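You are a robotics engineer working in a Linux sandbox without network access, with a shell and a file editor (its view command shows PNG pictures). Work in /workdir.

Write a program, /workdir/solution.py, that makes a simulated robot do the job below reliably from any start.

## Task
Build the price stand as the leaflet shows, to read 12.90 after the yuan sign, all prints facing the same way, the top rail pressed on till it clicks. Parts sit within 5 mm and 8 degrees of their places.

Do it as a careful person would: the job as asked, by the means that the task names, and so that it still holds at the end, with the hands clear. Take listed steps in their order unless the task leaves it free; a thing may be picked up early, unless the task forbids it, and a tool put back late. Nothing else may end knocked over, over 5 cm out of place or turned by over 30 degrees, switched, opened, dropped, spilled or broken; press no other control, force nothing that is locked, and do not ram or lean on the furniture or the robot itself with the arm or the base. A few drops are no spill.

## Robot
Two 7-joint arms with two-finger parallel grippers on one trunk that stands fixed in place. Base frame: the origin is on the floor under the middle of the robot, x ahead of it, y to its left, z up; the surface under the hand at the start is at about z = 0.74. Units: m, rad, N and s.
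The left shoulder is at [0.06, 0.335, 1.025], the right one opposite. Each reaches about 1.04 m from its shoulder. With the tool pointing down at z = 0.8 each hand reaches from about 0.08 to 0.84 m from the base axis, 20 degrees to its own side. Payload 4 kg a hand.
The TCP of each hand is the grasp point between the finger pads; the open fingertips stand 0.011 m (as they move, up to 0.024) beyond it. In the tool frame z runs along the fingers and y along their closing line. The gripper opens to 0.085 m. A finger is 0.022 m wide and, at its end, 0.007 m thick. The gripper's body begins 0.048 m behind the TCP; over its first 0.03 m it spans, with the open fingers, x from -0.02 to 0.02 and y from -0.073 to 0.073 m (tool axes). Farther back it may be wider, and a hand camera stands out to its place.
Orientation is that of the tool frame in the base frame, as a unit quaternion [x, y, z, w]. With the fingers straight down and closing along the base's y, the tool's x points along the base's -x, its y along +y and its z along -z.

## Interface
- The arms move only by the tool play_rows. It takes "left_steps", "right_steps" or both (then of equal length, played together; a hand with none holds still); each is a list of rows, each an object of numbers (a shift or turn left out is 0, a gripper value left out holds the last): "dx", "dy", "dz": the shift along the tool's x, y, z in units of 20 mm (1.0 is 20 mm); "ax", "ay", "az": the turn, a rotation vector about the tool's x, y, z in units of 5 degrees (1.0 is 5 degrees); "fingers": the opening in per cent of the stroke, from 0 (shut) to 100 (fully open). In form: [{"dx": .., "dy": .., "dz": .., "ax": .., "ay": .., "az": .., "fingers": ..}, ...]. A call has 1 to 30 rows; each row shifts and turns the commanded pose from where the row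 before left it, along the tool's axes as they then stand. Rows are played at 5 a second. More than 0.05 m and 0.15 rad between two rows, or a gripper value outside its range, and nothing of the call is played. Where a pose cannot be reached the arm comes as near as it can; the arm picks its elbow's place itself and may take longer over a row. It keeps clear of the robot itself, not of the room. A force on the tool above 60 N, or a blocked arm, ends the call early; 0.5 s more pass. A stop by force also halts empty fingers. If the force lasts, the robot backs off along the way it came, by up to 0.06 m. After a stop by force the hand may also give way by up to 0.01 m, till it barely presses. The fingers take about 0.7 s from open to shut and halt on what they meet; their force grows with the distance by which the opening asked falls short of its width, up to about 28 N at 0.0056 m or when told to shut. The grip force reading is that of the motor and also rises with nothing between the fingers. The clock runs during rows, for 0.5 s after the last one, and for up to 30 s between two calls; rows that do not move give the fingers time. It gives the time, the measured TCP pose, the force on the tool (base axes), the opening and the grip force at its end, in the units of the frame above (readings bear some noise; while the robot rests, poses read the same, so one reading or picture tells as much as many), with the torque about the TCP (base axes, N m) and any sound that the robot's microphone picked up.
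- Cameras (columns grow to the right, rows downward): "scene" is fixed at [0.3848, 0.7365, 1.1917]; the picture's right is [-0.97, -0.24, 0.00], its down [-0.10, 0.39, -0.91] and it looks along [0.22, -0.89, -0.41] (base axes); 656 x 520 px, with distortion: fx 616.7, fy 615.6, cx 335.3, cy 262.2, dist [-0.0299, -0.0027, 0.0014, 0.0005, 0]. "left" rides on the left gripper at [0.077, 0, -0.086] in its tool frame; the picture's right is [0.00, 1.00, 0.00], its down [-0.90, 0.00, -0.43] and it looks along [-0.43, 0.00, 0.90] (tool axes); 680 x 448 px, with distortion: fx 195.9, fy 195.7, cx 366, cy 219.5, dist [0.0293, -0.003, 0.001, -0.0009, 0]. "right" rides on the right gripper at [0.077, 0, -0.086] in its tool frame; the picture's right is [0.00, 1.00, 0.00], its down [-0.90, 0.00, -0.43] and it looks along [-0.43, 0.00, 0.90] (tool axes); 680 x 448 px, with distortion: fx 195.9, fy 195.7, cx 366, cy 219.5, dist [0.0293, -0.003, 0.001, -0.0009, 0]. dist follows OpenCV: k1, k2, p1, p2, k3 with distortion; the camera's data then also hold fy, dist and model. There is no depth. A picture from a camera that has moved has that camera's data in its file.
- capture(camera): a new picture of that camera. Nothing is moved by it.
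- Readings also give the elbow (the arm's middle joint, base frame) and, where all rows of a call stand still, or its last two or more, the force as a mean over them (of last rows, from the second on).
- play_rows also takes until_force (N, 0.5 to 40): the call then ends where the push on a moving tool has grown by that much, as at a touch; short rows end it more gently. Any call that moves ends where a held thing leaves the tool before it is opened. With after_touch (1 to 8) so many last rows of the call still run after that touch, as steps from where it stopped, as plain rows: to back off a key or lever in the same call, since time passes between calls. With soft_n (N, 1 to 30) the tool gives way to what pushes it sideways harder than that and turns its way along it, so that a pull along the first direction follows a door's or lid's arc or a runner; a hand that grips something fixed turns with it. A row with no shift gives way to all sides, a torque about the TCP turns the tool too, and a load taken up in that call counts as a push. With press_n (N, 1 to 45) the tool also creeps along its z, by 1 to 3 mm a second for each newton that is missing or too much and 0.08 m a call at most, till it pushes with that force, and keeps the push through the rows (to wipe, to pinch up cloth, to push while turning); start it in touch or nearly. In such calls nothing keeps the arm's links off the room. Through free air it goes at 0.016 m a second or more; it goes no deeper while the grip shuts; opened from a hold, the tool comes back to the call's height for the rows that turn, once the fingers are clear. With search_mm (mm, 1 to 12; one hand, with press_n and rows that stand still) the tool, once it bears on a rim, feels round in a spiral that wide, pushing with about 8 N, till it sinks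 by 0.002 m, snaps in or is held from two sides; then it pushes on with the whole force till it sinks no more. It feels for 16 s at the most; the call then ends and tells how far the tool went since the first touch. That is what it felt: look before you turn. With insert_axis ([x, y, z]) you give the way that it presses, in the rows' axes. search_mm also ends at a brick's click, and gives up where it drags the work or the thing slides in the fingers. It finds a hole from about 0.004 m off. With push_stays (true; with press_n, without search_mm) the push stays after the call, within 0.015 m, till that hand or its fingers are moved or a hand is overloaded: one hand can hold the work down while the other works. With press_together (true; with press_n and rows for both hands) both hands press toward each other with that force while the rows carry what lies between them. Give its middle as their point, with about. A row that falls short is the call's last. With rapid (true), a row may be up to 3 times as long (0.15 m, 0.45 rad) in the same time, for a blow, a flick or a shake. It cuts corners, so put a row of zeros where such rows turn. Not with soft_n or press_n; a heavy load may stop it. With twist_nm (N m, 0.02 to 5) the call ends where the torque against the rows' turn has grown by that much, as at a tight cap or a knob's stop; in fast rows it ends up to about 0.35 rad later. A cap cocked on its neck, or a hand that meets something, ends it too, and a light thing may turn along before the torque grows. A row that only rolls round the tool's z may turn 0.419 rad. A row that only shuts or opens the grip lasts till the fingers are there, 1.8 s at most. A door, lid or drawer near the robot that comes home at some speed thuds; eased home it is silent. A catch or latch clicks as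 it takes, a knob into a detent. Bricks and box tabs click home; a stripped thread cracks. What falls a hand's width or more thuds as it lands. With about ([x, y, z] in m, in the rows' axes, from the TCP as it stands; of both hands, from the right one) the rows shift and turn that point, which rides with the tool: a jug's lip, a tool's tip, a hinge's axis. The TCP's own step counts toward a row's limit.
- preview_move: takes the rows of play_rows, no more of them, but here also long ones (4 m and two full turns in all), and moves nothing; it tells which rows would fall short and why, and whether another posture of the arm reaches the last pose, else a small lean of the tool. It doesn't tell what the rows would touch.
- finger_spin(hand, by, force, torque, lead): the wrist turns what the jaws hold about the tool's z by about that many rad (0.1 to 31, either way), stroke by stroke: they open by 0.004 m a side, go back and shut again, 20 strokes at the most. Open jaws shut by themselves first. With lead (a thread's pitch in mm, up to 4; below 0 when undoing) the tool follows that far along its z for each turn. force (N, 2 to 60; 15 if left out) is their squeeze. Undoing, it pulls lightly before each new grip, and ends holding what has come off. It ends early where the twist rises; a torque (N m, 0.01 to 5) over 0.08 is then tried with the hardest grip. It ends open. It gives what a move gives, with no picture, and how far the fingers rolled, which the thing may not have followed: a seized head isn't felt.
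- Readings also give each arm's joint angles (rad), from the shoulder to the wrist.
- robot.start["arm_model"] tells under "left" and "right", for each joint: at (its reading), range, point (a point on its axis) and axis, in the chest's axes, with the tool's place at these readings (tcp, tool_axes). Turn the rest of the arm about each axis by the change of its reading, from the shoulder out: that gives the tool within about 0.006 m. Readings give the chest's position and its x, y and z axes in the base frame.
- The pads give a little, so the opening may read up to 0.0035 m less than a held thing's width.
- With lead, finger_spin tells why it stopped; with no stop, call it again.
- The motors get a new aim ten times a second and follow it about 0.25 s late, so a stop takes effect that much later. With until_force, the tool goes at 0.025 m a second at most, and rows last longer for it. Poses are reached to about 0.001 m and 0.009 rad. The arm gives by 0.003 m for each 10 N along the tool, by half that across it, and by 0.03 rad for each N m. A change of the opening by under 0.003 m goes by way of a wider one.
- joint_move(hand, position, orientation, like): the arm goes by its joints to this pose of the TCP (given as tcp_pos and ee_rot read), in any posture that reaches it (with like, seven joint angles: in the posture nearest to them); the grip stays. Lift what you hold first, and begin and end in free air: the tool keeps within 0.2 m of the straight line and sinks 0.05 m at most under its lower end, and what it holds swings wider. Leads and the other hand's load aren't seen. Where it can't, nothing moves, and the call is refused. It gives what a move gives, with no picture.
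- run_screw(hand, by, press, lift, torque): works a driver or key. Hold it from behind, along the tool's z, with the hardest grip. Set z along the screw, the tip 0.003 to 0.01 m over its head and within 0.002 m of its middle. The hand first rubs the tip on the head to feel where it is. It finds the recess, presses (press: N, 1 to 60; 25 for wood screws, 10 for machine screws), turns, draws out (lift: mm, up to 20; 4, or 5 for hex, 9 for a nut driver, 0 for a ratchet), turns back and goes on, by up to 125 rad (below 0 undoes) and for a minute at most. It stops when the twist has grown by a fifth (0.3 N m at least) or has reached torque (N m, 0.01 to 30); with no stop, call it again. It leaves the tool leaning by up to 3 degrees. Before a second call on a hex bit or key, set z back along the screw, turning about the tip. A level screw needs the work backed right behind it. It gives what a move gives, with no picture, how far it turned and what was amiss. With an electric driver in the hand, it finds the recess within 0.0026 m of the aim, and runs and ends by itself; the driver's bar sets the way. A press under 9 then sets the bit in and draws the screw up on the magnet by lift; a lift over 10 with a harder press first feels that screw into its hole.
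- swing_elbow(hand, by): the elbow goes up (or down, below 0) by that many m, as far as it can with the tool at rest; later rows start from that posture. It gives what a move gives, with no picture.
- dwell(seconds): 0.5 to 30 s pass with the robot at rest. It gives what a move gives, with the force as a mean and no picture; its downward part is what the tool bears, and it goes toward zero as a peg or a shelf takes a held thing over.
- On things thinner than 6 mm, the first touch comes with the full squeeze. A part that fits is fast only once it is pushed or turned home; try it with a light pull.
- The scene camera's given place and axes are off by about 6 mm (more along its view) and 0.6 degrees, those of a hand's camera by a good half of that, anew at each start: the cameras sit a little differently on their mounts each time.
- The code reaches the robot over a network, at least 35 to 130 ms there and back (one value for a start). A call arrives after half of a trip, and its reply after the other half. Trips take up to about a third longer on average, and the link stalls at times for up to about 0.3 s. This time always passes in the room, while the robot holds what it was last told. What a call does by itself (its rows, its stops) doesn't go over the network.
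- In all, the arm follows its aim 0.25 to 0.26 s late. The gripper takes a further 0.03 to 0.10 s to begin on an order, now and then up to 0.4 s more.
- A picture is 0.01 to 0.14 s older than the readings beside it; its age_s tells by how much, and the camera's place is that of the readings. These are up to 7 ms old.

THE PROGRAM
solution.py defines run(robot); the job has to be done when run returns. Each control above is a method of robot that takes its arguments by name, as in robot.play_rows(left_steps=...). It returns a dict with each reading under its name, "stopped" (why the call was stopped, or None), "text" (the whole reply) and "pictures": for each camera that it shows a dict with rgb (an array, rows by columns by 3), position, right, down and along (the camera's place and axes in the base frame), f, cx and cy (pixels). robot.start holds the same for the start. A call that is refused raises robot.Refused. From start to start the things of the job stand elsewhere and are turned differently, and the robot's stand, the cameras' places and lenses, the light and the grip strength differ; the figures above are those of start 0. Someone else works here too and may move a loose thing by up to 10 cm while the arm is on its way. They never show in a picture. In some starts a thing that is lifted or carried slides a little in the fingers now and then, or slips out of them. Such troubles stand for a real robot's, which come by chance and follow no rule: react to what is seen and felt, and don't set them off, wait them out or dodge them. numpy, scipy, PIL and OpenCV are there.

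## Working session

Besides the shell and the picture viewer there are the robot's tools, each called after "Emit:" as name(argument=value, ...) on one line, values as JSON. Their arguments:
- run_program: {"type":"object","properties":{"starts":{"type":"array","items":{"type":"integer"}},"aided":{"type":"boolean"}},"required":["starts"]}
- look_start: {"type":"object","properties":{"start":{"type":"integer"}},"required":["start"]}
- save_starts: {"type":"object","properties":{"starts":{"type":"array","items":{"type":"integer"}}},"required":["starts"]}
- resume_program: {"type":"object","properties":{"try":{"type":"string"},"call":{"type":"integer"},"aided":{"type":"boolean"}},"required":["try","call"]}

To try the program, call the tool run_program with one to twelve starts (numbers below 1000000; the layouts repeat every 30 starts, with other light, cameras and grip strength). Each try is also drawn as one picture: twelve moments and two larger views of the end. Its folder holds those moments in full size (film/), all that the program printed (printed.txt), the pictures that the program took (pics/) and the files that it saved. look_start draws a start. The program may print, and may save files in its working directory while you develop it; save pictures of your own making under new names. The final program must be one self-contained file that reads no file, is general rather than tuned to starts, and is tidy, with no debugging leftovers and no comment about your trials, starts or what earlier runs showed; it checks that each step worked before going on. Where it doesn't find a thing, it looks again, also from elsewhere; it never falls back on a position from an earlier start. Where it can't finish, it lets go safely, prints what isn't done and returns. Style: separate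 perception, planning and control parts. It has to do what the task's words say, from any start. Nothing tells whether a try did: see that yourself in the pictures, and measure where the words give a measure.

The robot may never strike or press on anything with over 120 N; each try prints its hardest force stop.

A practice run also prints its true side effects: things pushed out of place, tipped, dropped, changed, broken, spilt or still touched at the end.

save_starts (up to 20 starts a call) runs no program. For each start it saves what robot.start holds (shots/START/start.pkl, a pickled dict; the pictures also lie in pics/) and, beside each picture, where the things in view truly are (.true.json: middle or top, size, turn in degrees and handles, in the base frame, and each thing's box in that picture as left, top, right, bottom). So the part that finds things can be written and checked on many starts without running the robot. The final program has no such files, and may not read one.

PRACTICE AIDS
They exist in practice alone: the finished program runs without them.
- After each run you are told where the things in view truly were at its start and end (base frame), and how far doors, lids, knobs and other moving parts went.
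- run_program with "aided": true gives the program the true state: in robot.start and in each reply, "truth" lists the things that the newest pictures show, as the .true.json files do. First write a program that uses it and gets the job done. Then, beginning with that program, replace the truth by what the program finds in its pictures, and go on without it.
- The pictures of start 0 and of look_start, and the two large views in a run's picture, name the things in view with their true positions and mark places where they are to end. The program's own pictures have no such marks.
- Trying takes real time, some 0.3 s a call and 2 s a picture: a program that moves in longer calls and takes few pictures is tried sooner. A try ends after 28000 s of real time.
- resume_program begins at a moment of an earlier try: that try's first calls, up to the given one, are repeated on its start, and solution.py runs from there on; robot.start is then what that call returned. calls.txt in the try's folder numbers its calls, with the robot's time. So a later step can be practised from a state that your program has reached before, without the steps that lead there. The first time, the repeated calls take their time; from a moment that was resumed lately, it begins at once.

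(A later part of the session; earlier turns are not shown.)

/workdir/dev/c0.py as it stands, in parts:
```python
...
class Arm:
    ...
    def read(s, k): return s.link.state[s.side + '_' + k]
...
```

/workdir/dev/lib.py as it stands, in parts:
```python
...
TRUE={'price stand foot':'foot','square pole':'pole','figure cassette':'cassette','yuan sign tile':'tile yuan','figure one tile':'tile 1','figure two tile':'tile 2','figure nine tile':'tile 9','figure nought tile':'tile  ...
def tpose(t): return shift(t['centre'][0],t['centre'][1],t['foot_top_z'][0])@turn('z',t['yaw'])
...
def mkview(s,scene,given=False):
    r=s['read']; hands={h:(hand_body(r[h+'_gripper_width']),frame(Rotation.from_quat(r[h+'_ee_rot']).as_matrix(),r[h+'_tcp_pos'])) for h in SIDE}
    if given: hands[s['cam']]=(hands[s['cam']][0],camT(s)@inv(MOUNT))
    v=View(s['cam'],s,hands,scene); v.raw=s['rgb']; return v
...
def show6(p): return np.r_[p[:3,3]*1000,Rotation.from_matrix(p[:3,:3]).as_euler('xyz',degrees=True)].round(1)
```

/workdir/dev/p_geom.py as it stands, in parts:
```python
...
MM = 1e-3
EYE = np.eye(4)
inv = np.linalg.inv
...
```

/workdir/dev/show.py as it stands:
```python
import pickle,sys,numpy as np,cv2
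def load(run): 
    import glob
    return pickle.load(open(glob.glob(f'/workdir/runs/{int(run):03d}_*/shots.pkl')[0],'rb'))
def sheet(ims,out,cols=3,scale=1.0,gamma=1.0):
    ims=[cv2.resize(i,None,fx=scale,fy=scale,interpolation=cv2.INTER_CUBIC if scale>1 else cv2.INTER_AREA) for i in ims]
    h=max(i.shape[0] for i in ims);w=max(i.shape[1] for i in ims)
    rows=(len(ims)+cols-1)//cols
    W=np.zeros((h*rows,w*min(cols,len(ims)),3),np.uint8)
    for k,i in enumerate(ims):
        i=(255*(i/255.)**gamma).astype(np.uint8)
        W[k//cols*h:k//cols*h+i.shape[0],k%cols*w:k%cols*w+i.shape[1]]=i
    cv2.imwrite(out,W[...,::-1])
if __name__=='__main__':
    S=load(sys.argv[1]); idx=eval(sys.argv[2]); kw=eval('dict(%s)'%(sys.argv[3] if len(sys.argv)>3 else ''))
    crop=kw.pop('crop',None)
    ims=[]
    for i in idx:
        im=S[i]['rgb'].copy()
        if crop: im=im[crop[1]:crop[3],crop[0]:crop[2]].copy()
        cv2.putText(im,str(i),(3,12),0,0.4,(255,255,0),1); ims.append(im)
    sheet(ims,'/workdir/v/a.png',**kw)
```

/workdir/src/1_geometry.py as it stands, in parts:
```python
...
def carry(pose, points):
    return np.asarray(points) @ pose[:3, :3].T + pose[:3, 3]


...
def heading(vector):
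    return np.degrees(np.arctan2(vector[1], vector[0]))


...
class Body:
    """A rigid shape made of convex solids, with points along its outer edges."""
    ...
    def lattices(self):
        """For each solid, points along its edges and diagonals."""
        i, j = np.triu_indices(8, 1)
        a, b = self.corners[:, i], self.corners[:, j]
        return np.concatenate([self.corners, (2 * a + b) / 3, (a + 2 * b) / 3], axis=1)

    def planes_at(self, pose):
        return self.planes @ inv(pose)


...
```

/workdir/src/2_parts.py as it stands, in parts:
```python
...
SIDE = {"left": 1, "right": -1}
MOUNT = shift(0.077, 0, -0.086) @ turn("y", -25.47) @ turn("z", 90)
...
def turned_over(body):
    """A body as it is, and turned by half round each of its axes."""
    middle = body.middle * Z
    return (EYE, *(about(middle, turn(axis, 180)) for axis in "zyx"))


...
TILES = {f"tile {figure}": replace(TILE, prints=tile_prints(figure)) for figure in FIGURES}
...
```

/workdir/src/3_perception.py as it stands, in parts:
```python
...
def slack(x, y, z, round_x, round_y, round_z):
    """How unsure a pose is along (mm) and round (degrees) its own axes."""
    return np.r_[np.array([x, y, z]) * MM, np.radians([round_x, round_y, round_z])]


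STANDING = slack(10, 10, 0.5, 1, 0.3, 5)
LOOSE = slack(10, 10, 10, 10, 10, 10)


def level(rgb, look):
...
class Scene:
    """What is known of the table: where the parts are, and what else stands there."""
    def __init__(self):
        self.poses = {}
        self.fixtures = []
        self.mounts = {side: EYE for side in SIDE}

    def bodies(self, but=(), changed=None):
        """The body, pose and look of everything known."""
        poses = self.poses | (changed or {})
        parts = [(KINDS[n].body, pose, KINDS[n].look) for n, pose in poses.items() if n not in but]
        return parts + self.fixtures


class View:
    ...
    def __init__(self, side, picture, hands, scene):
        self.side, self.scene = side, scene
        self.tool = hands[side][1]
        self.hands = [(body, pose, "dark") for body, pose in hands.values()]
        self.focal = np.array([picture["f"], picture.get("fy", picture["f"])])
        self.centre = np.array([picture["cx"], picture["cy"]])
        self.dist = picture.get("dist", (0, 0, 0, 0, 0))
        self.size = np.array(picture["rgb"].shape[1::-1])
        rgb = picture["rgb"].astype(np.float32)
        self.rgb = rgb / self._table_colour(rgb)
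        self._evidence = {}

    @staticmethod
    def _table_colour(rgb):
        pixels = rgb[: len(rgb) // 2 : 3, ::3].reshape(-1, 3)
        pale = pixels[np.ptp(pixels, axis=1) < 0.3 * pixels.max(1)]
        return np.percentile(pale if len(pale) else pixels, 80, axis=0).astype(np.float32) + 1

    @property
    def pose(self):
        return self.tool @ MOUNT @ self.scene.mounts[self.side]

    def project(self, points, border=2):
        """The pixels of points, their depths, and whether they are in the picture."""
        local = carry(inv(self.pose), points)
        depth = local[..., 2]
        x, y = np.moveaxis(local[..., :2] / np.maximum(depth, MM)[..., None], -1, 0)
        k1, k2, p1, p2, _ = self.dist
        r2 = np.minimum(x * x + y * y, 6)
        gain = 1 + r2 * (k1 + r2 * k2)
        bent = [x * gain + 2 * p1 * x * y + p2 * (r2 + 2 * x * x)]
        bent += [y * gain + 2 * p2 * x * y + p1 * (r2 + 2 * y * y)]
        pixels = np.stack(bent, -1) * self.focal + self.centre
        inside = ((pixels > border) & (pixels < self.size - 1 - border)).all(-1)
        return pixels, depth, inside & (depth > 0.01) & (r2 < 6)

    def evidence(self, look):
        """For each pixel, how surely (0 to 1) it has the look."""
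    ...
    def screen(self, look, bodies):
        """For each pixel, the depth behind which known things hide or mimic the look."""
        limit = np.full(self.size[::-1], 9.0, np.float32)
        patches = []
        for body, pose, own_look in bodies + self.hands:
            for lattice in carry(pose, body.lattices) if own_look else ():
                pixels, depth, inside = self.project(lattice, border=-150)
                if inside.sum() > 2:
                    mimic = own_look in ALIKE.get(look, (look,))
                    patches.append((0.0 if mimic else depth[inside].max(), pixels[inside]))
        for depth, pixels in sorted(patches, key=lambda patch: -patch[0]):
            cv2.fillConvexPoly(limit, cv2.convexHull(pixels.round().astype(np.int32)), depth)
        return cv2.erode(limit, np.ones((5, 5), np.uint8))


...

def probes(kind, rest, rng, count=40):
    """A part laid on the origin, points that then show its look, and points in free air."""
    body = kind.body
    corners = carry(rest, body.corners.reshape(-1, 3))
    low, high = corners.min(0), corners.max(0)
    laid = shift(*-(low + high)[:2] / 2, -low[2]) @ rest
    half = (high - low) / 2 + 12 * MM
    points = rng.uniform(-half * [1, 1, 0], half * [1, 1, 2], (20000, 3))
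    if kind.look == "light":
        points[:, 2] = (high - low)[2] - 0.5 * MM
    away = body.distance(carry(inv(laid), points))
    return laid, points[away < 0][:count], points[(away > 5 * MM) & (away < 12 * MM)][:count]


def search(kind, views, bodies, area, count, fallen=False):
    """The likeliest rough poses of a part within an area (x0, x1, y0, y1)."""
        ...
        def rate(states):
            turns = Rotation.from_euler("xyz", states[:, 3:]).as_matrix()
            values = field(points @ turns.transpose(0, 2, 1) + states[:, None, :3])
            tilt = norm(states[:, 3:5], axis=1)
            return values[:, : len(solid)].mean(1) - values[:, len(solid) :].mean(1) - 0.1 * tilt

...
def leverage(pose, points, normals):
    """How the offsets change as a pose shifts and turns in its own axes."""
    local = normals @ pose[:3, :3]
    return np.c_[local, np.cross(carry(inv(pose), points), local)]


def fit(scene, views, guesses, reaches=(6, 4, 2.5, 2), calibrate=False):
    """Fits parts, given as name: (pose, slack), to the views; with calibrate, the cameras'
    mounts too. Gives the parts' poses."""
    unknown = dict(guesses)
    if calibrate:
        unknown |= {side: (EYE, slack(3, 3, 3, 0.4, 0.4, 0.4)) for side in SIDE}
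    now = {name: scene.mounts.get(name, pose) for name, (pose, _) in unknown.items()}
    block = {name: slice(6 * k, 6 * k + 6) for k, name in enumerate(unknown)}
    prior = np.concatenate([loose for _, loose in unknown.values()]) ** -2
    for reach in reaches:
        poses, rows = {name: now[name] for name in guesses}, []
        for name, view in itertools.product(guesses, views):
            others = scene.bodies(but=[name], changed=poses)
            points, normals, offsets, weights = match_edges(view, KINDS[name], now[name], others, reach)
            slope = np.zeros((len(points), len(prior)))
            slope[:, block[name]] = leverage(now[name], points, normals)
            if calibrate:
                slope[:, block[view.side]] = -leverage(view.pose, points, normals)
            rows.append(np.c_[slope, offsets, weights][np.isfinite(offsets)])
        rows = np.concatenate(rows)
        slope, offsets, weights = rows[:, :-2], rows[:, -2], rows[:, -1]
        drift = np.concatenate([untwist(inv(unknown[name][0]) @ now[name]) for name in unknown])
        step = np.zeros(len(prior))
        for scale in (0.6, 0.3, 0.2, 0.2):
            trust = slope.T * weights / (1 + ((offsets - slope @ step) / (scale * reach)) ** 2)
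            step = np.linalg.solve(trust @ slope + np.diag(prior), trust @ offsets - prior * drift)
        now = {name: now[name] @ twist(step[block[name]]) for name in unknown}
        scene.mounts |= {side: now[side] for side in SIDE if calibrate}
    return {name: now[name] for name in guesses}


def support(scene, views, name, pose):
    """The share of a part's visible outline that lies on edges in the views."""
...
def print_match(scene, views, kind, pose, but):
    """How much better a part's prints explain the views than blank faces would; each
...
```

View /workdir/v/a.png

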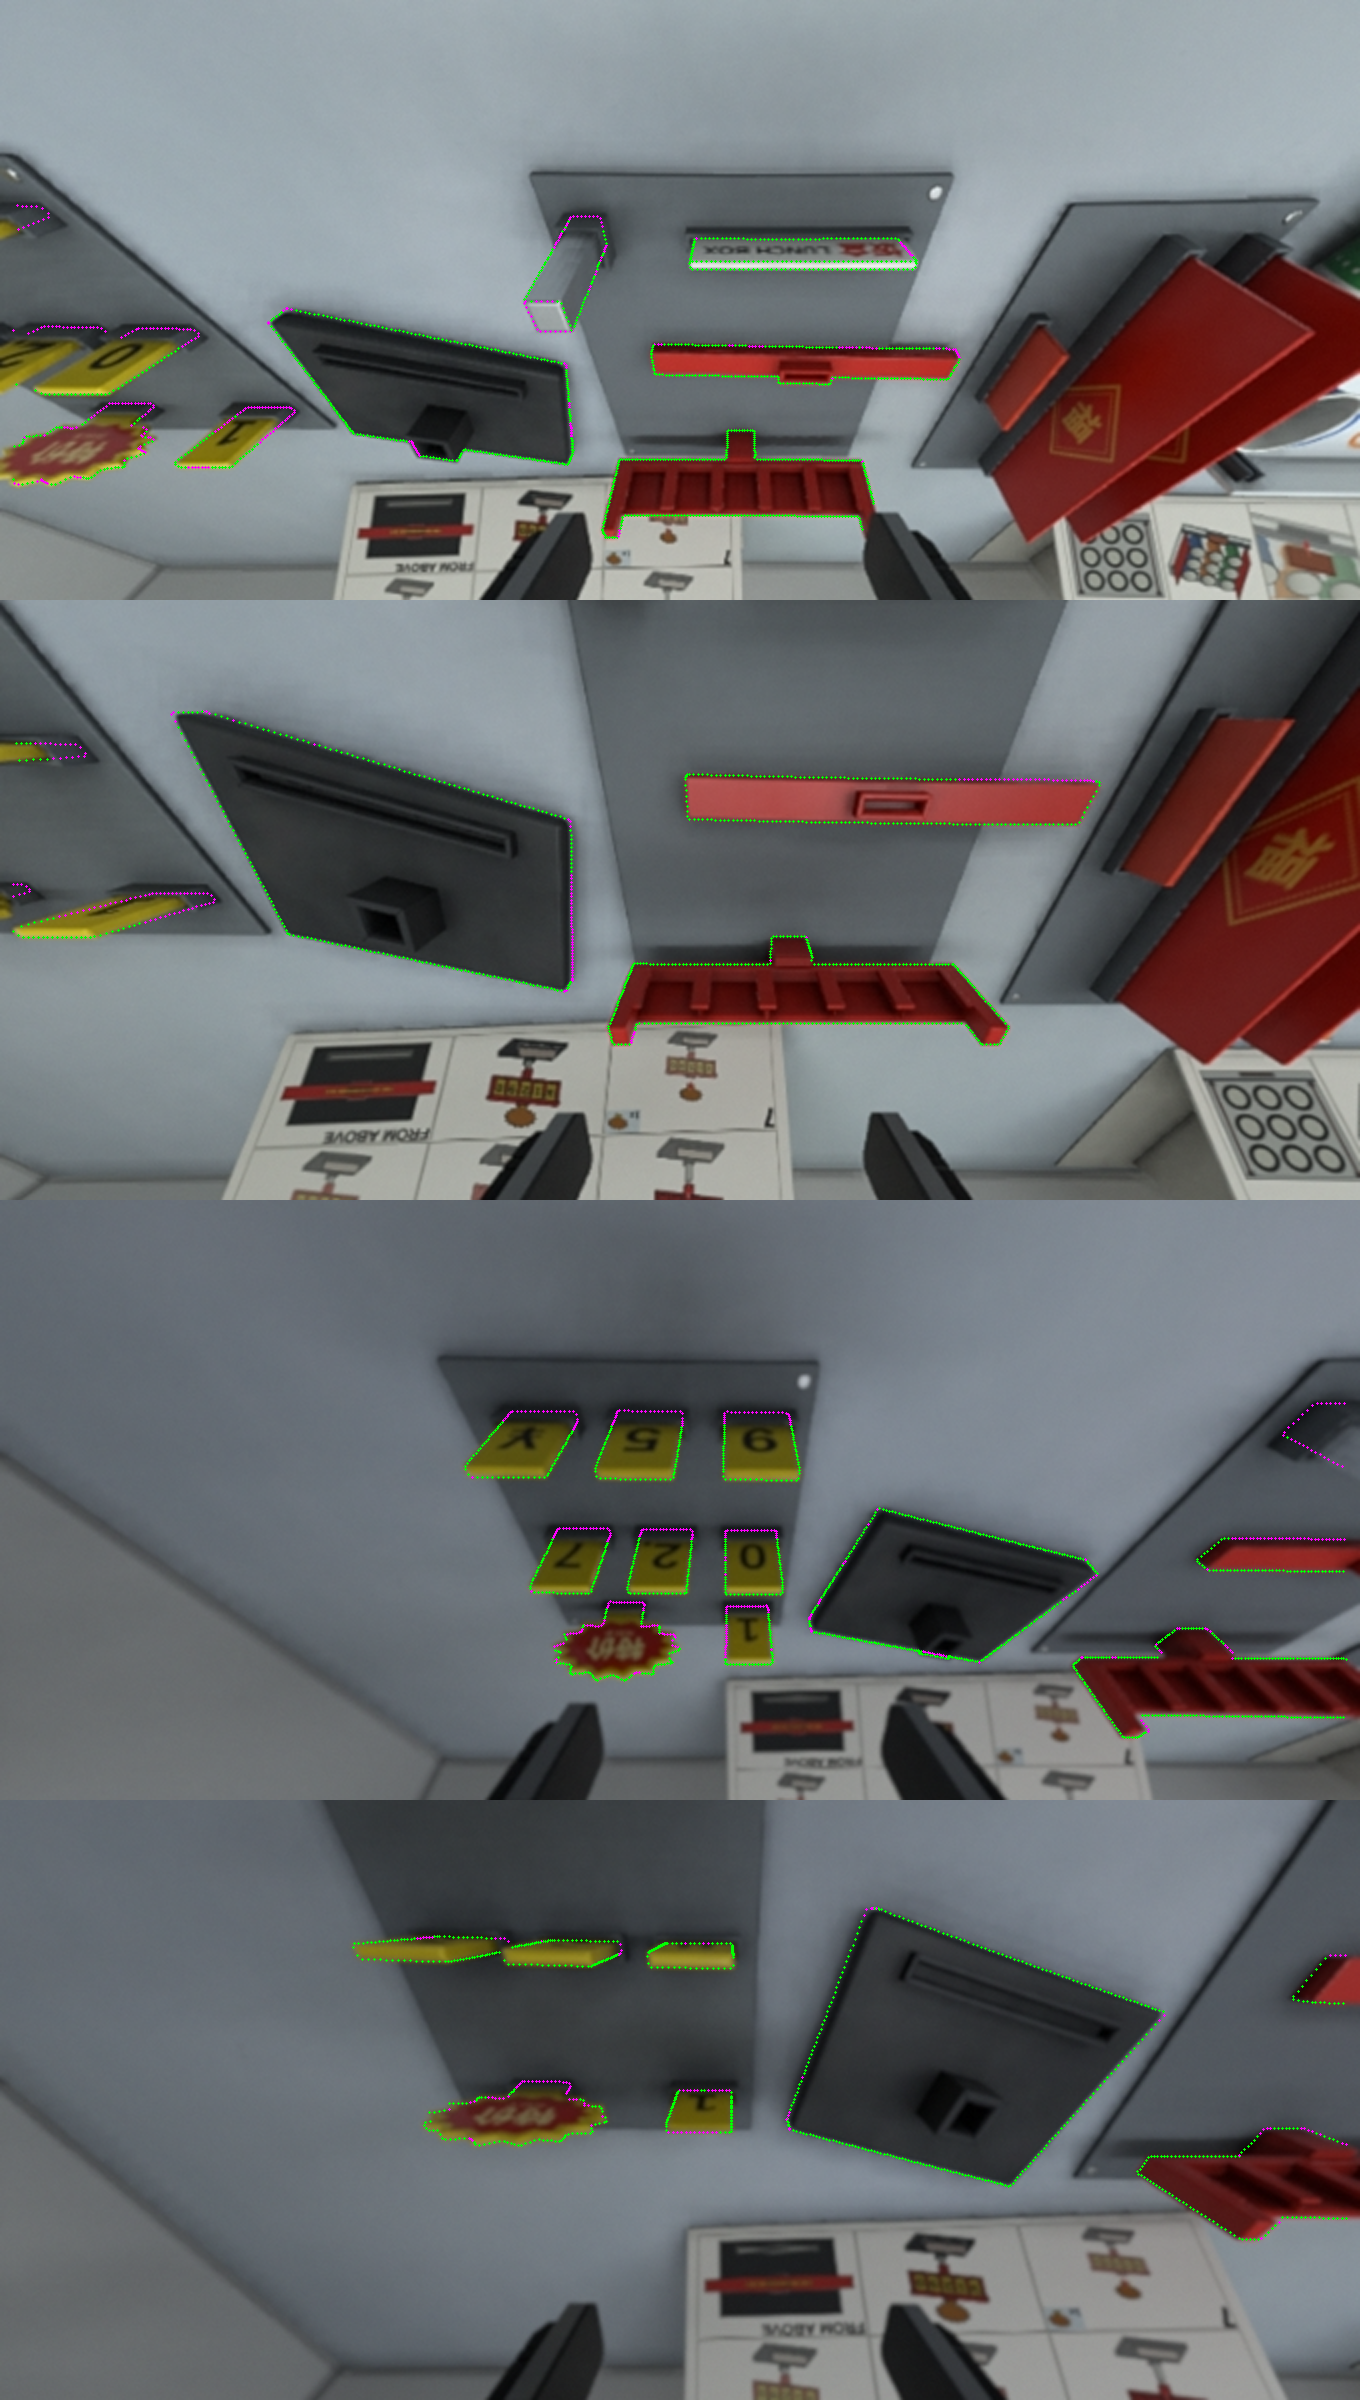

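```bash
cd /workdir; python3 - <<'E'
p='/workdir/src/3_perception.py'; s=open(p).read()
s=s.replace('''        self.mounts = {side: EYE for side in SIDE}
''','''        self.errors = {(side, what): EYE for side in SIDE for what in ("arm", "camera")}
''')
s=s.replace('''        self.tool = hands[side][1]
        self.hands = [(body, pose, "dark") for body, pose in hands.values()]
''','''        self.readings = hands
''')
s=s.replace('''    @property
    def pose(self):
        return self.tool @ MOUNT @ self.scene.mounts[self.side]
''','''    @property
    def hands(self):
        errors = self.scene.errors
        return [(body, errors[s, "arm"] @ pose, "dark") for s, (body, pose) in self.readings.items()]

    @property
    def pose(self):
        errors, tool = self.scene.errors, self.readings[self.side][1]
        return errors[self.side, "arm"] @ tool @ MOUNT @ errors[self.side, "camera"]
''')
s=s.replace('''        unknown |= {side: (EYE, slack(3, 3, 3, 0.4, 0.4, 0.4)) for side in SIDE}
    now = {name: scene.mounts.get(name, pose)''','''        unknown |= {key: (EYE, ERROR_SLACK[key[1]]) for key in scene.errors}
    now = {name: scene.errors.get(name, pose)''')
s=s.replace('''                slope[:, block[view.side]] = -leverage(view.pose, points, normals)
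''','''                slope[:, block[view.side, "arm"]] = -leverage(EYE, points, normals)
                slope[:, block[view.side, "camera"]] = -leverage(view.pose, points, normals)
''')
s=s.replace('''        scene.mounts |= {side: now[side] for side in SIDE if calibrate}''','''        scene.errors |= {key: now[key] for key in scene.errors if calibrate}''')
s=s.replace('''LOOSE = slack(10, 10, 10, 10, 10, 10)
''','''LOOSE = slack(10, 10, 10, 10, 10, 10)
ERROR_SLACK = {"arm": slack(1.5, 1.5, 1, 0.01, 0.01, 0.1), "camera": slack(3, 3, 3, 0.4, 0.4, 0.4)}
''')
open(p,'w').write(s)
p='/workdir/src/2_parts.py'; s=open(p).read()
s+='''# The holders in which parts stand on the racks, in the part's axes.
HOLDERS = {
    "name plate": Body([box(-64, 64, -6, 6, 0, 9)]),
    "pole": Body([box(-12, 12, -12, 12, 0, 26)]),
    "star": Body([box(-19, 19, -6, 6, 0, 13)]),
    **dict.fromkeys(TILES, Body([box(-22, 22, -6.5, 6.5, 0, 13)])),
}


'''
s=s.replace('}\n\n\n# The holders','}\n\n# The holders')
open(p,'w').write(s)
E
cat > dev/t1.py <<'E'
exec(open('/workdir/dev/lib.py').read())
for run in sys.argv[1:]:
  S=pickle.load(open(f'/workdir/runs/015_start{run}/shots.pkl','rb'))[:14]
  T={TRUE[t['name']]:tpose(t) for s in S for t in s['truth'] if t['name'] in TRUE}
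  for given in (False,True):
   for tight in (1,0):
    scene=Scene(); V=[mkview(s,scene,given) for s in S]; scene.poses=dict(T); scene.fixtures=[(b,T[n],'grey') for n,b in HOLDERS.items()]
    P=fit(scene,V,{n:(p,STANDING*(.02 if tight and n not in ('foot','top rail') else 1)) for n,p in T.items() if n not in('pole','name plate')},(10,8,6,4,3,2,2),True); scene.poses|=P
    print(run,given,tight,*[show6(m) for m in scene.errors.values()],np.round([support(scene,[v for v in V if v.side==h],n,scene.poses[n]) for n in ('foot','cassette','tile 1','tile 9') for h in SIDE],2))
    if tight: continue
    scene.poses|=fit(scene,V,{n:(T[n],STANDING) for n in ('pole','name plate')})
    print('       ',*[f"{n} {show6(inv(T[n])@scene.poses[n])}" for n in ('pole','name plate','cassette','star','tile 1','tile yuan')])
E
python3 dev/t1.py 131 141 147 132
```

```text
131 False 1 [-0.2 -0.6  1.4  0.  -0.   0.1] [ 1.1 -3.2 -1.1 -0.1 -0.1 -0.1] [ 0.1 -0.5 -0.1  0.  -0.   0. ] [ 0.7 -1.6 -3.   0.1  0.5  0.2] [0.73 0.86 0.79 0.88 0.78 0.73 0.75 0.79]
131 False 0 [-0.1 -0.2  1.2 -0.  -0.   0. ] [ 1.2 -2.9 -1.3 -0.1 -0.2 -0.1] [ 0.1  0.1 -0.2  0.  -0.  -0. ] [ 0.6 -1.5 -3.   0.2  0.5  0.2] [0.74 0.86 0.85 0.88 0.78 0.76 0.76 0.82]
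        pole [-0.  -0.3 -0.1 -0.6 -0.1  0.3] name plate [-0.4  0.4 -0.2  0.4 -0.  -0.1] cassette [-1.1  1.4 -0.4  0.6  0.2 -0. ] star [ 0.3 -2.1  0.1 -2.1 -0.1 -1. ] tile 1 [ 0.6  0.6 -0.4  0.4 -0.   1.1] tile yuan [-0.6 -0.4  0.2 -0.2 -0.   0. ]
131 True 1 [ 0.7 -0.8  0.1 -0.   0.   0. ] [ 0.8 -4.1 -1.8 -0.2 -0.1 -0.2] [-0.2 -1.7  0.7 -0.  -0.   0. ] [ 1.3 -1.9 -2.3  0.2  0.4  0.2] [0.73 0.86 0.79 0.82 0.8  0.74 0.77 0.81]
131 True 0 [ 0.6  0.3 -0.  -0.   0.  -0. ] [ 1.  -3.8 -2.1 -0.2 -0.1 -0.2] [-0.5 -0.6  0.8 -0.  -0.  -0. ] [ 1.2 -1.9 -2.3  0.2  0.4  0.2] [0.74 0.86 0.83 0.86 0.83 0.76 0.78 0.82]
        pole [-1.4 -0.5 -0.2 -0.2 -0.1  0.6] name plate [-1.5 -0.2  0.2  0.3  0.  -0.1] cassette [-2.2  1.1  0.   0.6  0.3  0.1] star [-0.6 -2.1  0.1 -2.  -0.1 -0.7] tile 1 [-0.3  0.3 -0.2  0.5 -0.   1. ] tile yuan [-0.8 -0.7  0.  -0.2  0.   0. ]
141 False 1 [-0.2  0.2  0.3 -0.   0.  -0. ] [ 1.3 -0.5 -1.   0.1  0.1 -0. ] [ 0.2  0.3  0.5  0.  -0.  -0.1] [-3.3  0.9  2.  -0.4  0.2 -0.3] [0.71 0.83 0.85 0.69 0.84 0.75 0.69 0.85]
141 False 0 [-0.2  0.4  0.6 -0.  -0.   0. ] [ 1.4 -0.3 -0.9  0.2  0.1 -0. ] [ 0.2 -0.5  0.8  0.  -0.  -0. ] [-3.5  1.   2.  -0.3  0.2 -0.2] [0.73 0.83 0.86 0.76 0.85 0.77 0.71 0.85]
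        pole [-0.4 -0.4 -0.  -0.2 -0.2  0.6] name plate [-0.8 -0.1 -0.1  0.   0.1  0.1] cassette [-1.3  0.7  0.   0.6 -0.1 -0.1] star [ 0.  -2.7  0.2 -3.4 -0.  -0.2] tile 1 [ 0.3  0.6 -0.3  0.2 -0.   0.2] tile yuan [ 0.2 -0.2 -0.2 -0.2 -0.   0.7]
141 True 1 [ 0.8  0.5  0.  -0.   0.  -0.1] [ 1.7 -1.1 -1.   0.1 -0.  -0. ] [ 0.7 -0.6  0.7  0.  -0.  -0.1] [-3.2  1.2  2.3 -0.2  0.2 -0.1] [0.86 0.83 0.89 0.72 0.85 0.71 0.77 0.87]
141 True 0 [ 0.1  0.7  0.1 -0.   0.  -0. ] [ 1.9 -0.9 -0.9  0.1 -0.  -0. ] [ 0.1 -0.9  0.8  0.  -0.   0. ] [-3.4  1.2  2.3 -0.2  0.2 -0.1] [0.87 0.84 0.9  0.76 0.83 0.75 0.77 0.87]
        pole [-1.1 -0.8 -0.3  0.1 -0.   0. ] name plate [-1.7 -1.1  0.1  0.1  0.1  0.1] cassette [-2.1 -0.2 -0.2  0.5  0.   0.1] star [-0.8 -3.1  0.1 -3.4 -0.  -0.2] tile 1 [-0.4 -0.1 -0.2  0.2 -0.   0.2] tile yuan [-0.6 -0.5 -0.2 -0.1 -0.   0.7]
147 False 1 [ 0.1  1.2  1.   0.  -0.  -0.1] [-0.9  4.1 -0.9  0.1  0.  -0.2] [ 0.3 -0.2  0.4 -0.  -0.  -0.1] [3.8 3.7 7.3 0.3 0.4 0.4] [0.63 0.8  0.89 0.82 0.83 0.73 0.83 0.87]
147 False 0 [-0.1  0.9  1.   0.  -0.  -0. ] [-0.7  4.2 -0.9  0.1 -0.  -0.2] [ 0.1 -0.9  0.4 -0.  -0.   0. ] [3.6 3.8 7.4 0.3 0.4 0.4] [0.63 0.81 0.89 0.82 0.82 0.76 0.82 0.86]
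        pole [-0.7 -0.4 -0.5 -0.4 -0.1  0.8] name plate [-1.1 -0.  -1.   0.  -0.1 -0.1] cassette [-0.9 -0.1  0.   0.4  0.1  0.1] star [-0.2 -2.2  0.3 -2.3 -0.1 -0.6] tile 1 [ 0.   0.1 -0.2  0.3 -0.  -0.1] tile yuan [-0.4 -0.6 -0.1 -0.9  0.  -0.4]
147 True 1 [-2.1  0.1 -0.6 -0.  -0.  -0.1] [-0.7  4.9 -1.2  0.2  0.  -0.2] [-1.5 -1.1  0.2 -0.  -0.   0. ] [3.9 3.8 7.1 0.3 0.4 0.5] [0.7  0.8  0.9  0.83 0.83 0.74 0.84 0.86]
147 True 0 [-0.5  0.6 -0.4  0.  -0.  -0. ] [-0.5  5.  -1.2  0.2 -0.  -0.2] [ 0.1 -0.7  0.4  0.  -0.   0. ] [3.7 3.8 7.2 0.3 0.4 0.5] [0.7  0.8  0.92 0.87 0.83 0.72 0.83 0.86]
        pole [-1.5  1.8 -0.5  0.  -0.   1. ] name plate [-1.8  2.  -0.5 -0.1 -0.1 -0.1] cassette [-1.4  2.3  0.2  0.6  0.1  0.2] star [-0.4 -0.4  0.1 -2.1 -0.1 -1. ] tile 1 [-0.1  2.1 -0.1  0.4 -0.  -0.1] tile yuan [-0.8  0.6 -0.  -1.  -0.  -0.5]
132 False 1 [ 0.2 -1.1 -0.2 -0.  -0.   0.1] [ 0.7  0.3  8.4  0.2 -0.1  0.5] [ 0.1  0.1  1.4 -0.   0.  -0.1] [ 0.3 -1.9 -2.1 -0.4  0.2  0.1] [0.76 0.85 0.82 0.77 0.48 0.72 0.7  0.75]
132 False 0 [ 0.1 -0.5  0.1  0.  -0.   0.1] [ 0.7 -0.1  8.5  0.2 -0.1  0.5] [-0.   0.4  1.5 -0.  -0.  -0.1] [ 0.2 -1.9 -2.2 -0.4  0.3  0.1] [0.76 0.85 0.82 0.8  0.52 0.71 0.69 0.77]
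        pole [-0.5 -1.8  0.3 -0.7  0.1  2.5] name plate [-0.3 -0.2 -0.5 -0.1  0.   0. ] cassette [-0.6  0.4  0.4  0.6  0.1  0.2] star [-0.5 -2.9  0.1 -3.1 -0.1 -0.3] tile 1 [ 0.1 -0.5 -0.2 -0.3  0.   0.2] tile yuan [-0.6 -0.2 -0.2 -0.1 -0.   0.5]
132 True 1 [-0.5  0.9 -0.4 -0.  -0.   0. ] [ 0.6 -0.6  8.9  0.1 -0.1  0.4] [-0.4 -0.1  1.5 -0.   0.   0. ] [ 0.2 -1.  -2.  -0.1  0.2  0.2] [0.81 0.86 0.85 0.82 0.75 0.73 0.77 0.84]
132 True 0 [-0.   0.7 -0.   0.  -0.  -0. ] [ 0.5 -0.9  9.   0.1 -0.1  0.4] [ 0.1 -0.5  1.5 -0.  -0.   0. ] [ 0.1 -0.9 -2.2 -0.1  0.2  0.2] [0.81 0.86 0.86 0.84 0.76 0.74 0.76 0.85]
        pole [ 0.3  0.2  0.2 -0.3 -0.   1.8] name plate [ 0.1  0.6  0.4  0.   0.1 -0.1] cassette [ 0.3  1.1  0.5  0.6  0.1 -0.1] star [ 0.9 -2.1 -0.  -3.2 -0.1 -0.4] tile 1 [ 0.8  0.9 -0.2  0.2 -0.   0.9] tile yuan [ 0.6  0.1 -0.3 -0.2 -0.   0.4]
```

```bash
cd /workdir; cat >> dev/lib.py <<'E'
def calibrated(run):
    import os
    S=pickle.load(open(f'/workdir/runs/015_start{run}/shots.pkl','rb'))
    T={TRUE[t['name']]:tpose(t) for s in S[:14] for t in s['truth'] if t['name'] in TRUE}
    scene=Scene(); V=[mkview(s,scene,True) for s in S if s['cam']!='scene']; scene.poses=dict(T); scene.fixtures=[(b,T[n],'grey') for n,b in HOLDERS.items()]
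    f=f'/workdir/dev/cal{run}.pkl'
    if not os.path.exists(f):
        scene.poses|=fit(scene,V[:7 if run=='120' else 14],{n:(p,STANDING*(.02 if n not in ('foot','top rail') else 1)) for n,p in T.items() if n not in('pole','name plate','star')},(10,8,6,4,3,2,2),True)
        pickle.dump((scene.errors,scene.poses),open(f,'wb'))
    scene.errors,scene.poses=pickle.load(open(f,'rb'))
    return S,scene,V
def ortho(v,M,plane,lim,res=.2,off=0.,bodies=()):
    a=np.arange(lim[0],lim[1],res);b=np.arange(lim[3],lim[2],-res);A,B=np.meshgrid(a,b);O=A*0+off
    P=np.stack({'xy':(A,B,O),'xz':(A,O,B),'yz':(O,A,B)}[plane],-1)/1000
    im=cv2.remap(v.raw,v.project(carry(M,P))[0].astype(np.float32),None,cv2.INTER_CUBIC)
    k={'xy':2,'xz':1,'yz':0}[plane]; e=carry(inv(M),v.pose[:3,3])*1000
    for body in bodies:
        q=body.points*1000; q=e+(q-e)*((off-e[k])/(q[:,k]-e[k]))[:,None]; q=np.delete(q,k,1)
        for x,y in q: cv2.circle(im,(int((x-lim[0])/res),int((lim[3]-y)/res)),1,(0,255,255),-1)
    return im
E
python3 - <<'E'
exec(open('/workdir/dev/lib.py').read())
S,scene,V=calibrated('131'); P=scene.poses
ims=[ortho(V[i],P['star'],'xz',(-55,55,-5,85),.25,-2,[STAR.body,HOLDERS['star']]) for i in (8,9,12)]
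ims+=[ortho(V[i],P['pole'],'xz',(-55,55,-5,95),.25,-8,[POLE.body,HOLDERS['pole']]) for i in (1,14,17)]
ims+=[ortho(V[i],P['name plate'],'xz',(-20,90,-10,80),.25,-2,[PLATE.body,HOLDERS['name plate']]) for i in (1,14)]
ims+=[ortho(V[i],P['tile 5'],'xz',(-55,55,-10,80),.25,-2.5,[TILE.body,HOLDERS['tile 5']]) for i in (8,)]
for run,i in (('131',39),('147',39),('141',42)):
    S,scene,V=calibrated(run); scene.poses.pop('star'); c=np.array([t for t in S[i]['truth'] if t['name']=='sale star'][0]['centre'])
    scene.poses={}; t=time.time(); C=search(STAR,V[i:i+2],[],(c[0]-.1,c[0]+.1,c[1]-.1,c[1]+.1),2,True); print(time.time()-t)
    C=[fit(scene,V[i:i+2],{'star':(p,LOOSE)},(8,6,4,3,2,2))['star'] for p in C]; print([(show6(p),support(scene,V[i:i+2],'star',p)) for p in C])
    ims.append(ortho(V[i],C[0],'xz',(-55,55,-5,85),.25,-2,[STAR.body]))
sheet(ims,'v/a.png',cols=3,gamma=.7)
E
```

```text
1.315800666809082
[(array([ 410. , -127.1,  770.6,  -94.7,   79.3, -163.8]), np.float64(0.13488603854499978)), (array([ 365.3, -110.7,  801.6, -123.5,   82. , -166.3]), np.float64(0.11393053497577488))]
1.290055274963379
[(array([ 326. , -197.8,  761.8,  -94.7,   30.1,   -2.1]), np.float64(0.16962763121146965)), (array([ 412. , -173.3,  784.4,  -52.7,   74.3, -119.5]), np.float64(0.16713061126275564))]
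1.3000245094299316
[]Traceback (most recent call last):
  File "<stdin>", line 11, in <module>
IndexError: list index out of range
```

```bash
cd /workdir; python3 - <<'E'
exec(open('/workdir/dev/lib.py').read())
ims=[]
for run,i in (('131',39),('141',42)):
    S,scene,V=calibrated(run); print([t for t in S[i]['truth'] if t['name']=='sale star'])
    for v in V[i:i+2]:
        e=v.evidence('vivid'); sc=v.screen('vivid',[])
        ims+=[v.raw,(np.dstack([e,np.clip(sc,0,1)*.3,e*0])*255).astype(np.uint8)]
sheet(ims,'v/a.png',cols=4,scale=.7)
E
```

```text
[{'name': 'sale star', 'centre': [0.382, -0.138, 0.745], 'size': [0.1, 0.004, 0.076], 'yaw': -74.0, 'tilt': 87, 'foot_top_z': [0.738, 0.752]}]
[{'name': 'sale star', 'centre': [0.373, -0.116, 0.742], 'size': [0.1, 0.004, 0.076], 'yaw': -27.0, 'tilt': 90, 'foot_top_z': [0.74, 0.744]}]
```

View /workdir/v/a.png

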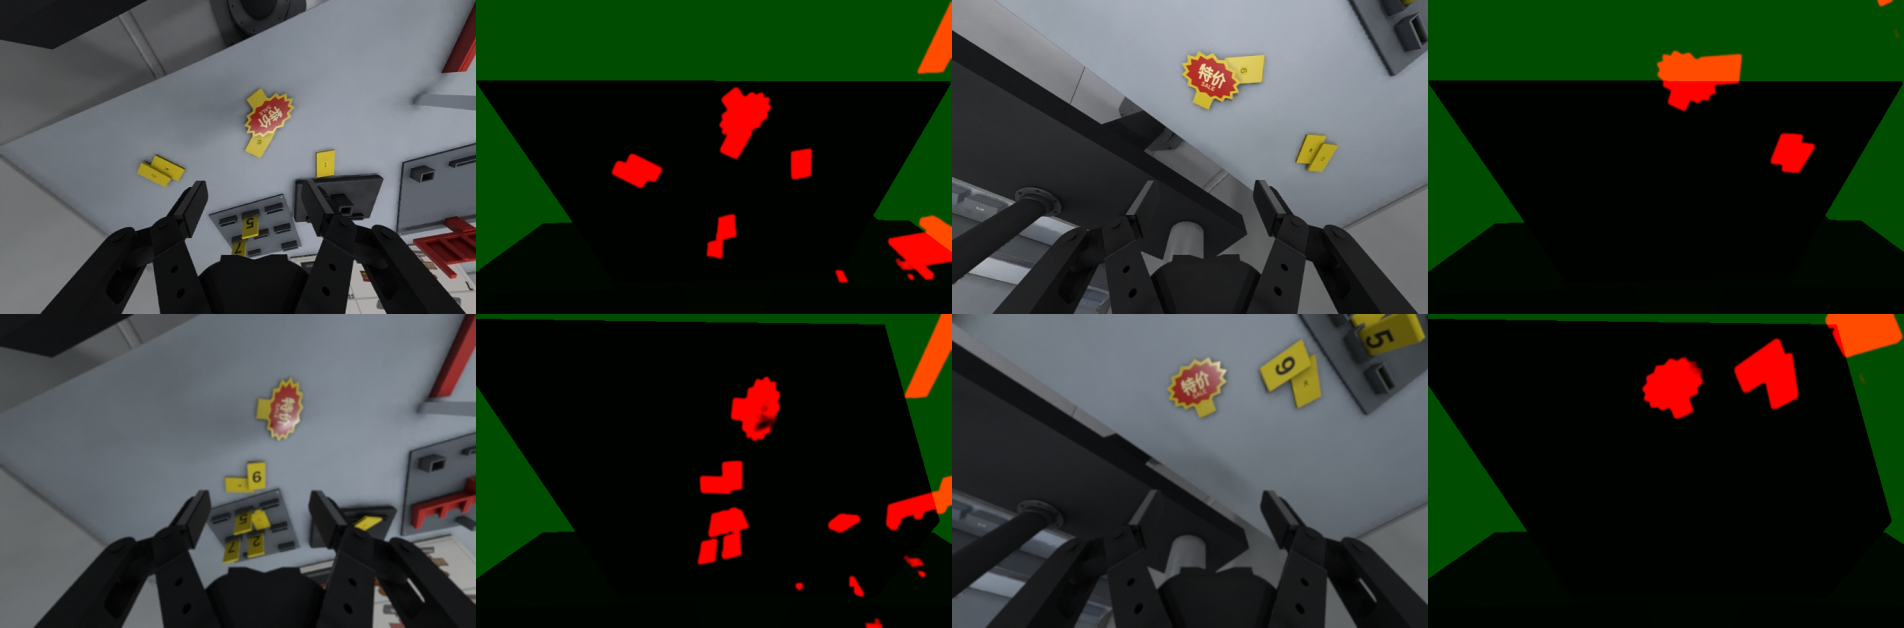

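```bash
cd /workdir; python3 - <<'E'
p='/workdir/src/3_perception.py'; s=open(p).read()
s=s.replace('''            for lattice in carry(pose, body.lattices) if own_look else ():
''','''            lens_outside = (body.planes_at(pose) @ self.pose[:, 3] > 0).any(1)
            for lattice in carry(pose, body.lattices[lens_outside]):
''')
open(p,'w').write(s)
E
cat > dev/t3.py <<'E'
exec(open('/workdir/dev/lib.py').read())
S,scene,V=calibrated('131'); P=scene.poses
ims=[ortho(V[i],P['star'],'xz',(-55,55,-5,85),.25,-2,[STAR.body,HOLDERS['star']]) for i in (8,9,12)]
ims+=[ortho(V[i],P['pole'],'xz',(-55,55,-5,95),.25,-8,[POLE.body,HOLDERS['pole']]) for i in (1,14,17)]
ims+=[ortho(V[i],P['name plate'],'xz',(-20,90,-10,80),.25,-2,[PLATE.body,HOLDERS['name plate']]) for i in (1,14)]
ims+=[ortho(V[i],P['tile 5'],'xz',(-55,55,-10,80),.25,-2.5,[TILE.body,HOLDERS['tile 5']]) for i in (8,)]
for run,i in (('131',39),('147',39),('141',42)):
    S,scene,V=calibrated(run); scene.poses.pop('star'); c=np.array([t for t in S[i]['truth'] if t['name']=='sale star'][0]['centre'])
    scene.poses={}; t=time.time(); C=search(STAR,V[i:i+2],[],(c[0]-.1,c[0]+.1,c[1]-.1,c[1]+.1),1,True); print(time.time()-t)
    C=[fit(scene,V[i:i+2],{'star':(p@f,LOOSE)},(8,6,4,3,2,2))['star'] for p in C for f in turned_over(STAR.body)]; C.sort(key=lambda p:-support(scene,V[i:i+2],'star',p)); print([(show6(p),round(support(scene,V[i:i+2],'star',p),2)) for p in C])
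    ims.append(ortho(V[i],C[0],'xz',(-55,55,-5,85),.25,-2,[STAR.body]))
sheet(ims,'v/a.png',cols=3,gamma=.7)
E
python3 dev/t3.py
```

```text
1.279628038406372
[(array([ 368.8, -165.1,  724.1,  -83.7,  -31.6,  -24.5]), np.float64(0.14)), (array([ 368.9, -164.9,  723.4,   83.3,   31.7,  155.1]), np.float64(0.14)), (array([392.9, -94.5, 738.4,  77.4,  -0.3, -13.3]), np.float64(0.11)), (array([393. , -94.3, 738. , -78.3,   0.7, 166.8]), np.float64(0.11))]
0.9977293014526367
[(array([ 340.8, -187.6,  756.1, -112.6,  -28.4,   60.3]), np.float64(0.19)), (array([ 340.6, -187.8,  756.5,  113. ,   28.5, -119.7]), np.float64(0.19)), (array([ 288.9, -139.6,  756.6,   92.4,  -12.5,   52.1]), np.float64(0.18)), (array([ 288.8, -139.7,  756.4,  -92.5,   12.9, -128. ]), np.float64(0.18))]
1.2737925052642822
[(array([ 443.4, -179.3,  765.3,   94.3,   30.6,   49.1]), np.float64(0.22)), (array([ 443.3, -179.3,  765.5,  -94.4,  -30.5, -130.8]), np.float64(0.22)), (array([ 500.5, -225.5,  756.5,   85.7,  -22.8, -128.2]), np.float64(0.17)), (array([ 500.4, -225.4,  756.7,  -85.5,   22.7,   51.9]), np.float64(0.17))]
```

```bash
cd /workdir; python3 - <<'E'
p='/workdir/src/3_perception.py'; s=open(p).read()
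s=s.replace('''    half = (high - low) / 2 + 12 * MM
    points = rng.uniform(-half * [1, 1, 0], half * [1, 1, 2], (20000, 3))
''','''    half = (high - low) / 2 + [10 * MM, 10 * MM, 0]
    points = rng.uniform(-half * [1, 1, 0], half * [1, 1, 2], (10000, 3))
''').replace('(away > 5 * MM) & (away < 12 * MM)','(away > 3 * MM) & (away < 10 * MM)').replace('count=40','count=48').replace('- 0.1 * tilt','- 0.3 * tilt')
s+='''def best_fit(scene, views, name, guesses, loose):
    """The best supported of the poses to which some guesses lead, and its support."""
    poses = [fit(scene, views, {name: (guess, loose)})[name] for guess in guesses]
    rated = [(pose, support(scene, views, name, pose)) for pose in poses]
    return max(rated, key=lambda pair: pair[1], default=(None, 0.0))


def right_way_round(scene, views, name, pose, loose, upright=False):
    """Of a pose and its half turns, the one that the outline and the print speak for, and
    its lead over the next."""
    kind, rated = KINDS[name], []
    for flip in turned_over(kind.body)[: 2 if upright else 4]:
        if not any(np.allclose(flip, seen @ twin) for _, _, seen in rated for twin in kind.twins):
            turned, share = best_fit(scene, views, name, [pose @ flip], loose)
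            rated.append((10 * share + print_match(scene, views, kind, turned, name), turned, flip))
    rated.sort(key=lambda entry: -entry[0])
    return rated[0][1], rated[0][0] - rated[1][0] if len(rated) > 1 else np.inf


'''
open(p,'w').write(s)
E
cat > dev/t4.py <<'E'
exec(open('/workdir/dev/lib.py').read())
ims=[]
for run in sys.argv[1:]:
  S,scene,V=calibrated(run)
  for i,s in enumerate(S):
    if s['tag'].startswith('fallen') and S[i-1]['tag']!=s['tag'] and not (run=='120' and s['cam']=='right'):
      n=TRUE[s['tag'][7:]]; t=[t for q in S[i:i+2] for t in q['truth'] if TRUE.get(t['name'])==n]
      scene.poses.pop(n)
      if not t or t[0]['centre'][2]<.7: continue
      t=t[0]; c=np.array(t['centre']); W=V[i:i+2]; K=KINDS[n]; t0=time.time()
      C=search(K,W,scene.bodies(),(c[0]-.2,c[0]+.2,c[1]-.2,c[1]+.2),4,True); t1=time.time()
      p,q=best_fit(scene,W,n,C,LOOSE)
      if p is None: print(run,i,n,'NONE'); continue
      p,lead=right_way_round(scene,W,n,p,LOOSE); scene.poses[n]=p
      print(run,i,'%-10s'%n,((carry(p,K.body.middle)-c)*1000).round(1),'tilt',t['tilt'],round(np.degrees(np.arccos(p[2,2]))),'yaw',t['yaw'],round(heading(p[:3,0])),'front up %.1f'%-p[2,1],'sup %.2f %.2f lead %.1f'%(q,support(scene,W,n,p),lead),'t %.1f %.1f'%(t1-t0,time.time()-t1))
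E
(python3 dev/t4.py 120 131 132 > /tmp/a.txt &  python3 dev/t4.py 141 147 > /tmp/b.txt; wait); cat /tmp/a.txt /tmp/b.txt
```

```text
120 15 name plate [-0.1  0.1 -1.3] tilt 90 79 yaw -33.0 147 front up -1.0 sup 0.85 0.86 lead 0.0 t 2.0 0.8
120 18 pole       [175.3  75.5 -15. ] tilt 0 87 yaw -27.0 -20 front up 1.0 sup 0.60 0.60 lead inf t 2.0 0.5
120 21 top rail   [-13.3  13.   25.8] tilt 0 68 yaw 155.0 -25 front up 0.9 sup 0.69 0.69 lead 5.8 t 1.9 0.7
120 24 cassette   [ 0.5 -1.3  2.7] tilt 96 103 yaw -80.0 -80 front up 1.0 sup 0.76 0.76 lead 2.2 t 2.0 1.5
131 15 name plate [-0.2  1.3 -2.9] tilt 0 177 yaw -166.0 14 front up 0.0 sup 0.81 0.81 lead 0.0 t 1.9 0.8
131 18 pole       [215.5  85.8 -22.9] tilt 0 85 yaw -28.0 -17 front up 1.0 sup 0.65 0.60 lead inf t 1.7 0.5
131 21 top rail   [-0.5  0.4  0.4] tilt 90 94 yaw -17.0 163 front up 1.0 sup 0.93 0.93 lead 7.8 t 1.8 0.7
131 24 tile yuan  [-1.  -0.5 -1.8] tilt 90 93 yaw -54.0 -54 front up -1.0 sup 0.86 0.86 lead 1.0 t 1.8 0.8
131 27 tile 9     [-0.6 -0.2  0.6] tilt 90 95 yaw -137.0 -137 front up -1.0 sup 0.85 0.84 lead 0.3 t 1.6 0.7
131 30 tile 0     [-0.5  1.   1.1] tilt 91 87 yaw 119.0 121 front up -1.0 sup 0.86 0.86 lead 0.0 t 1.8 0.7
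131 36 tile 1     [-1.6 -1.3 -0.7] tilt 90 95 yaw -98.0 -98 front up -1.0 sup 0.90 0.91 lead 0.5 t 1.8 0.8
131 39 star       [10.7  9.6 -1. ] tilt 87 101 yaw -74.0 82 front up 1.0 sup 0.22 0.23 lead 0.9 t 1.9 0.9
132 15 name plate [ 0.5 -0.6 -1.9] tilt 90 99 yaw -137.0 -137 front up 1.0 sup 0.86 0.86 lead 1.7 t 1.9 0.8
132 18 pole       [-0.8  1.4 -7.1] tilt 90 91 yaw -125.0 -125 front up 1.0 sup 0.85 0.86 lead inf t 1.7 0.5
132 21 cassette   [ 1.  -0.5  2.9] tilt 96 103 yaw -78.0 -78 front up 1.0 sup 0.77 0.77 lead 2.4 t 1.8 1.6
132 24 tile yuan  [-0.2  0.1  0.3] tilt 90 92 yaw -154.0 -154 front up -1.0 sup 0.92 0.92 lead 0.7 t 1.6 0.7
132 27 tile 9     [ 0.  -1.3 -2.4] tilt 90 93 yaw -170.0 -170 front up 1.0 sup 0.91 0.92 lead 0.6 t 1.6 0.6
132 30 tile 0     [ 0.6 -0.7  4.1] tilt 90 89 yaw -89.0 91 front up -1.0 sup 0.84 0.85 lead 0.0 t 1.7 0.7
132 33 tile 2     [-0.5 -0.1  0.2] tilt 90 93 yaw -148.0 -148 front up -1.0 sup 0.92 0.92 lead 2.4 t 1.7 0.6
132 36 tile 1     [ 0.1 -0.8 -1.5] tilt 90 93 yaw -145.0 -144 front up 1.0 sup 0.92 0.92 lead 1.1 t 1.7 0.6
132 39 star       [-2.3 -0.6 10.7] tilt 75 77 yaw -57.0 -57 front up 1.0 sup 0.48 0.51 lead 1.2 t 1.7 0.8
141 15 name plate [ 0.4  0.8 -0.9] tilt 90 78 yaw -30.0 150 front up -1.0 sup 0.86 0.86 lead 0.0 t 2.1 0.9
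141 18 pole       [182.1  77.6 -18.7] tilt 0 81 yaw -106.0 3 front up 1.0 sup 0.61 0.60 lead inf t 2.0 0.5
141 21 top rail   [ -0.3   0.2 -11.8] tilt 0 178 yaw -17.0 -17 front up -0.0 sup 0.83 0.82 lead 0.0 t 2.0 0.7
141 24 cassette   [-0.3 -0.1  1.9] tilt 95 100 yaw -85.0 -85 front up 1.0 sup 0.82 0.82 lead 2.7 t 2.1 1.7
141 27 tile yuan  [ 0.4 -0.1  1.1] tilt 90 86 yaw -22.0 -22 front up -1.0 sup 0.89 0.89 lead 0.4 t 2.0 0.6
141 30 tile 9     [-0.3 -1.  -2.5] tilt 90 93 yaw -108.0 -108 front up 1.0 sup 0.87 0.88 lead 0.4 t 1.5 0.6
141 33 tile 0     [ 0.1 -0.2  5.5] tilt 90 89 yaw -90.0 -90 front up -1.0 sup 0.86 0.86 lead 0.1 t 1.9 0.9
141 36 tile 2     [-4.1  0.5 19.9] tilt 0 1 yaw -90.0 -88 front up -0.0 sup 0.58 0.57 lead 0.2 t 1.9 0.5
141 39 tile 1     [-0.1 -0.8  2.3] tilt 106 109 yaw 61.0 62 front up -0.9 sup 0.79 0.79 lead 0.3 t 1.8 0.7
141 42 star       [-0.9 -3.1  9.9] tilt 90 74 yaw -27.0 -27 front up 1.0 sup 0.54 0.54 lead 0.9 t 2.1 1.0
147 15 name plate [ 0.2  0.9 -3.2] tilt 90 102 yaw -91.0 -91 front up -1.0 sup 0.83 0.83 lead 0.0 t 1.8 0.8
147 18 pole       [ -3.   -0.5 -14.6] tilt 0 4 yaw -93.0 -3 front up 0.0 sup 0.47 0.52 lead inf t 1.8 0.4
147 21 top rail   [ -0.4  -1.3 -14.9] tilt 0 177 yaw 89.0 89 front up 0.0 sup 0.81 0.87 lead 0.4 t 1.8 0.7
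147 27 tile 9     [ 0.  -0.3 -0.5] tilt 90 95 yaw -48.0 -48 front up 1.0 sup 0.91 0.91 lead 0.9 t 1.5 0.7
147 30 tile 0     [-3.1 -0.9 -4.9] tilt 90 91 yaw -136.0 -136 front up -1.0 sup 0.85 0.85 lead 0.0 t 1.8 0.8
147 33 tile 2     [ 0.3 -0.7  0.6] tilt 90 97 yaw -90.0 -90 front up -1.0 sup 0.91 0.91 lead 2.8 t 1.6 0.6
147 36 tile 1     [ 0.3 -0.9 -0.2] tilt 90 95 yaw -51.0 -51 front up -1.0 sup 0.92 0.92 lead 0.4 t 1.5 0.7
147 39 star       [ 4.1 -0.2  9.2] tilt 90 79 yaw -75.0 -75 front up -1.0 sup 0.65 0.65 lead 0.3 t 2.0 1.0
```

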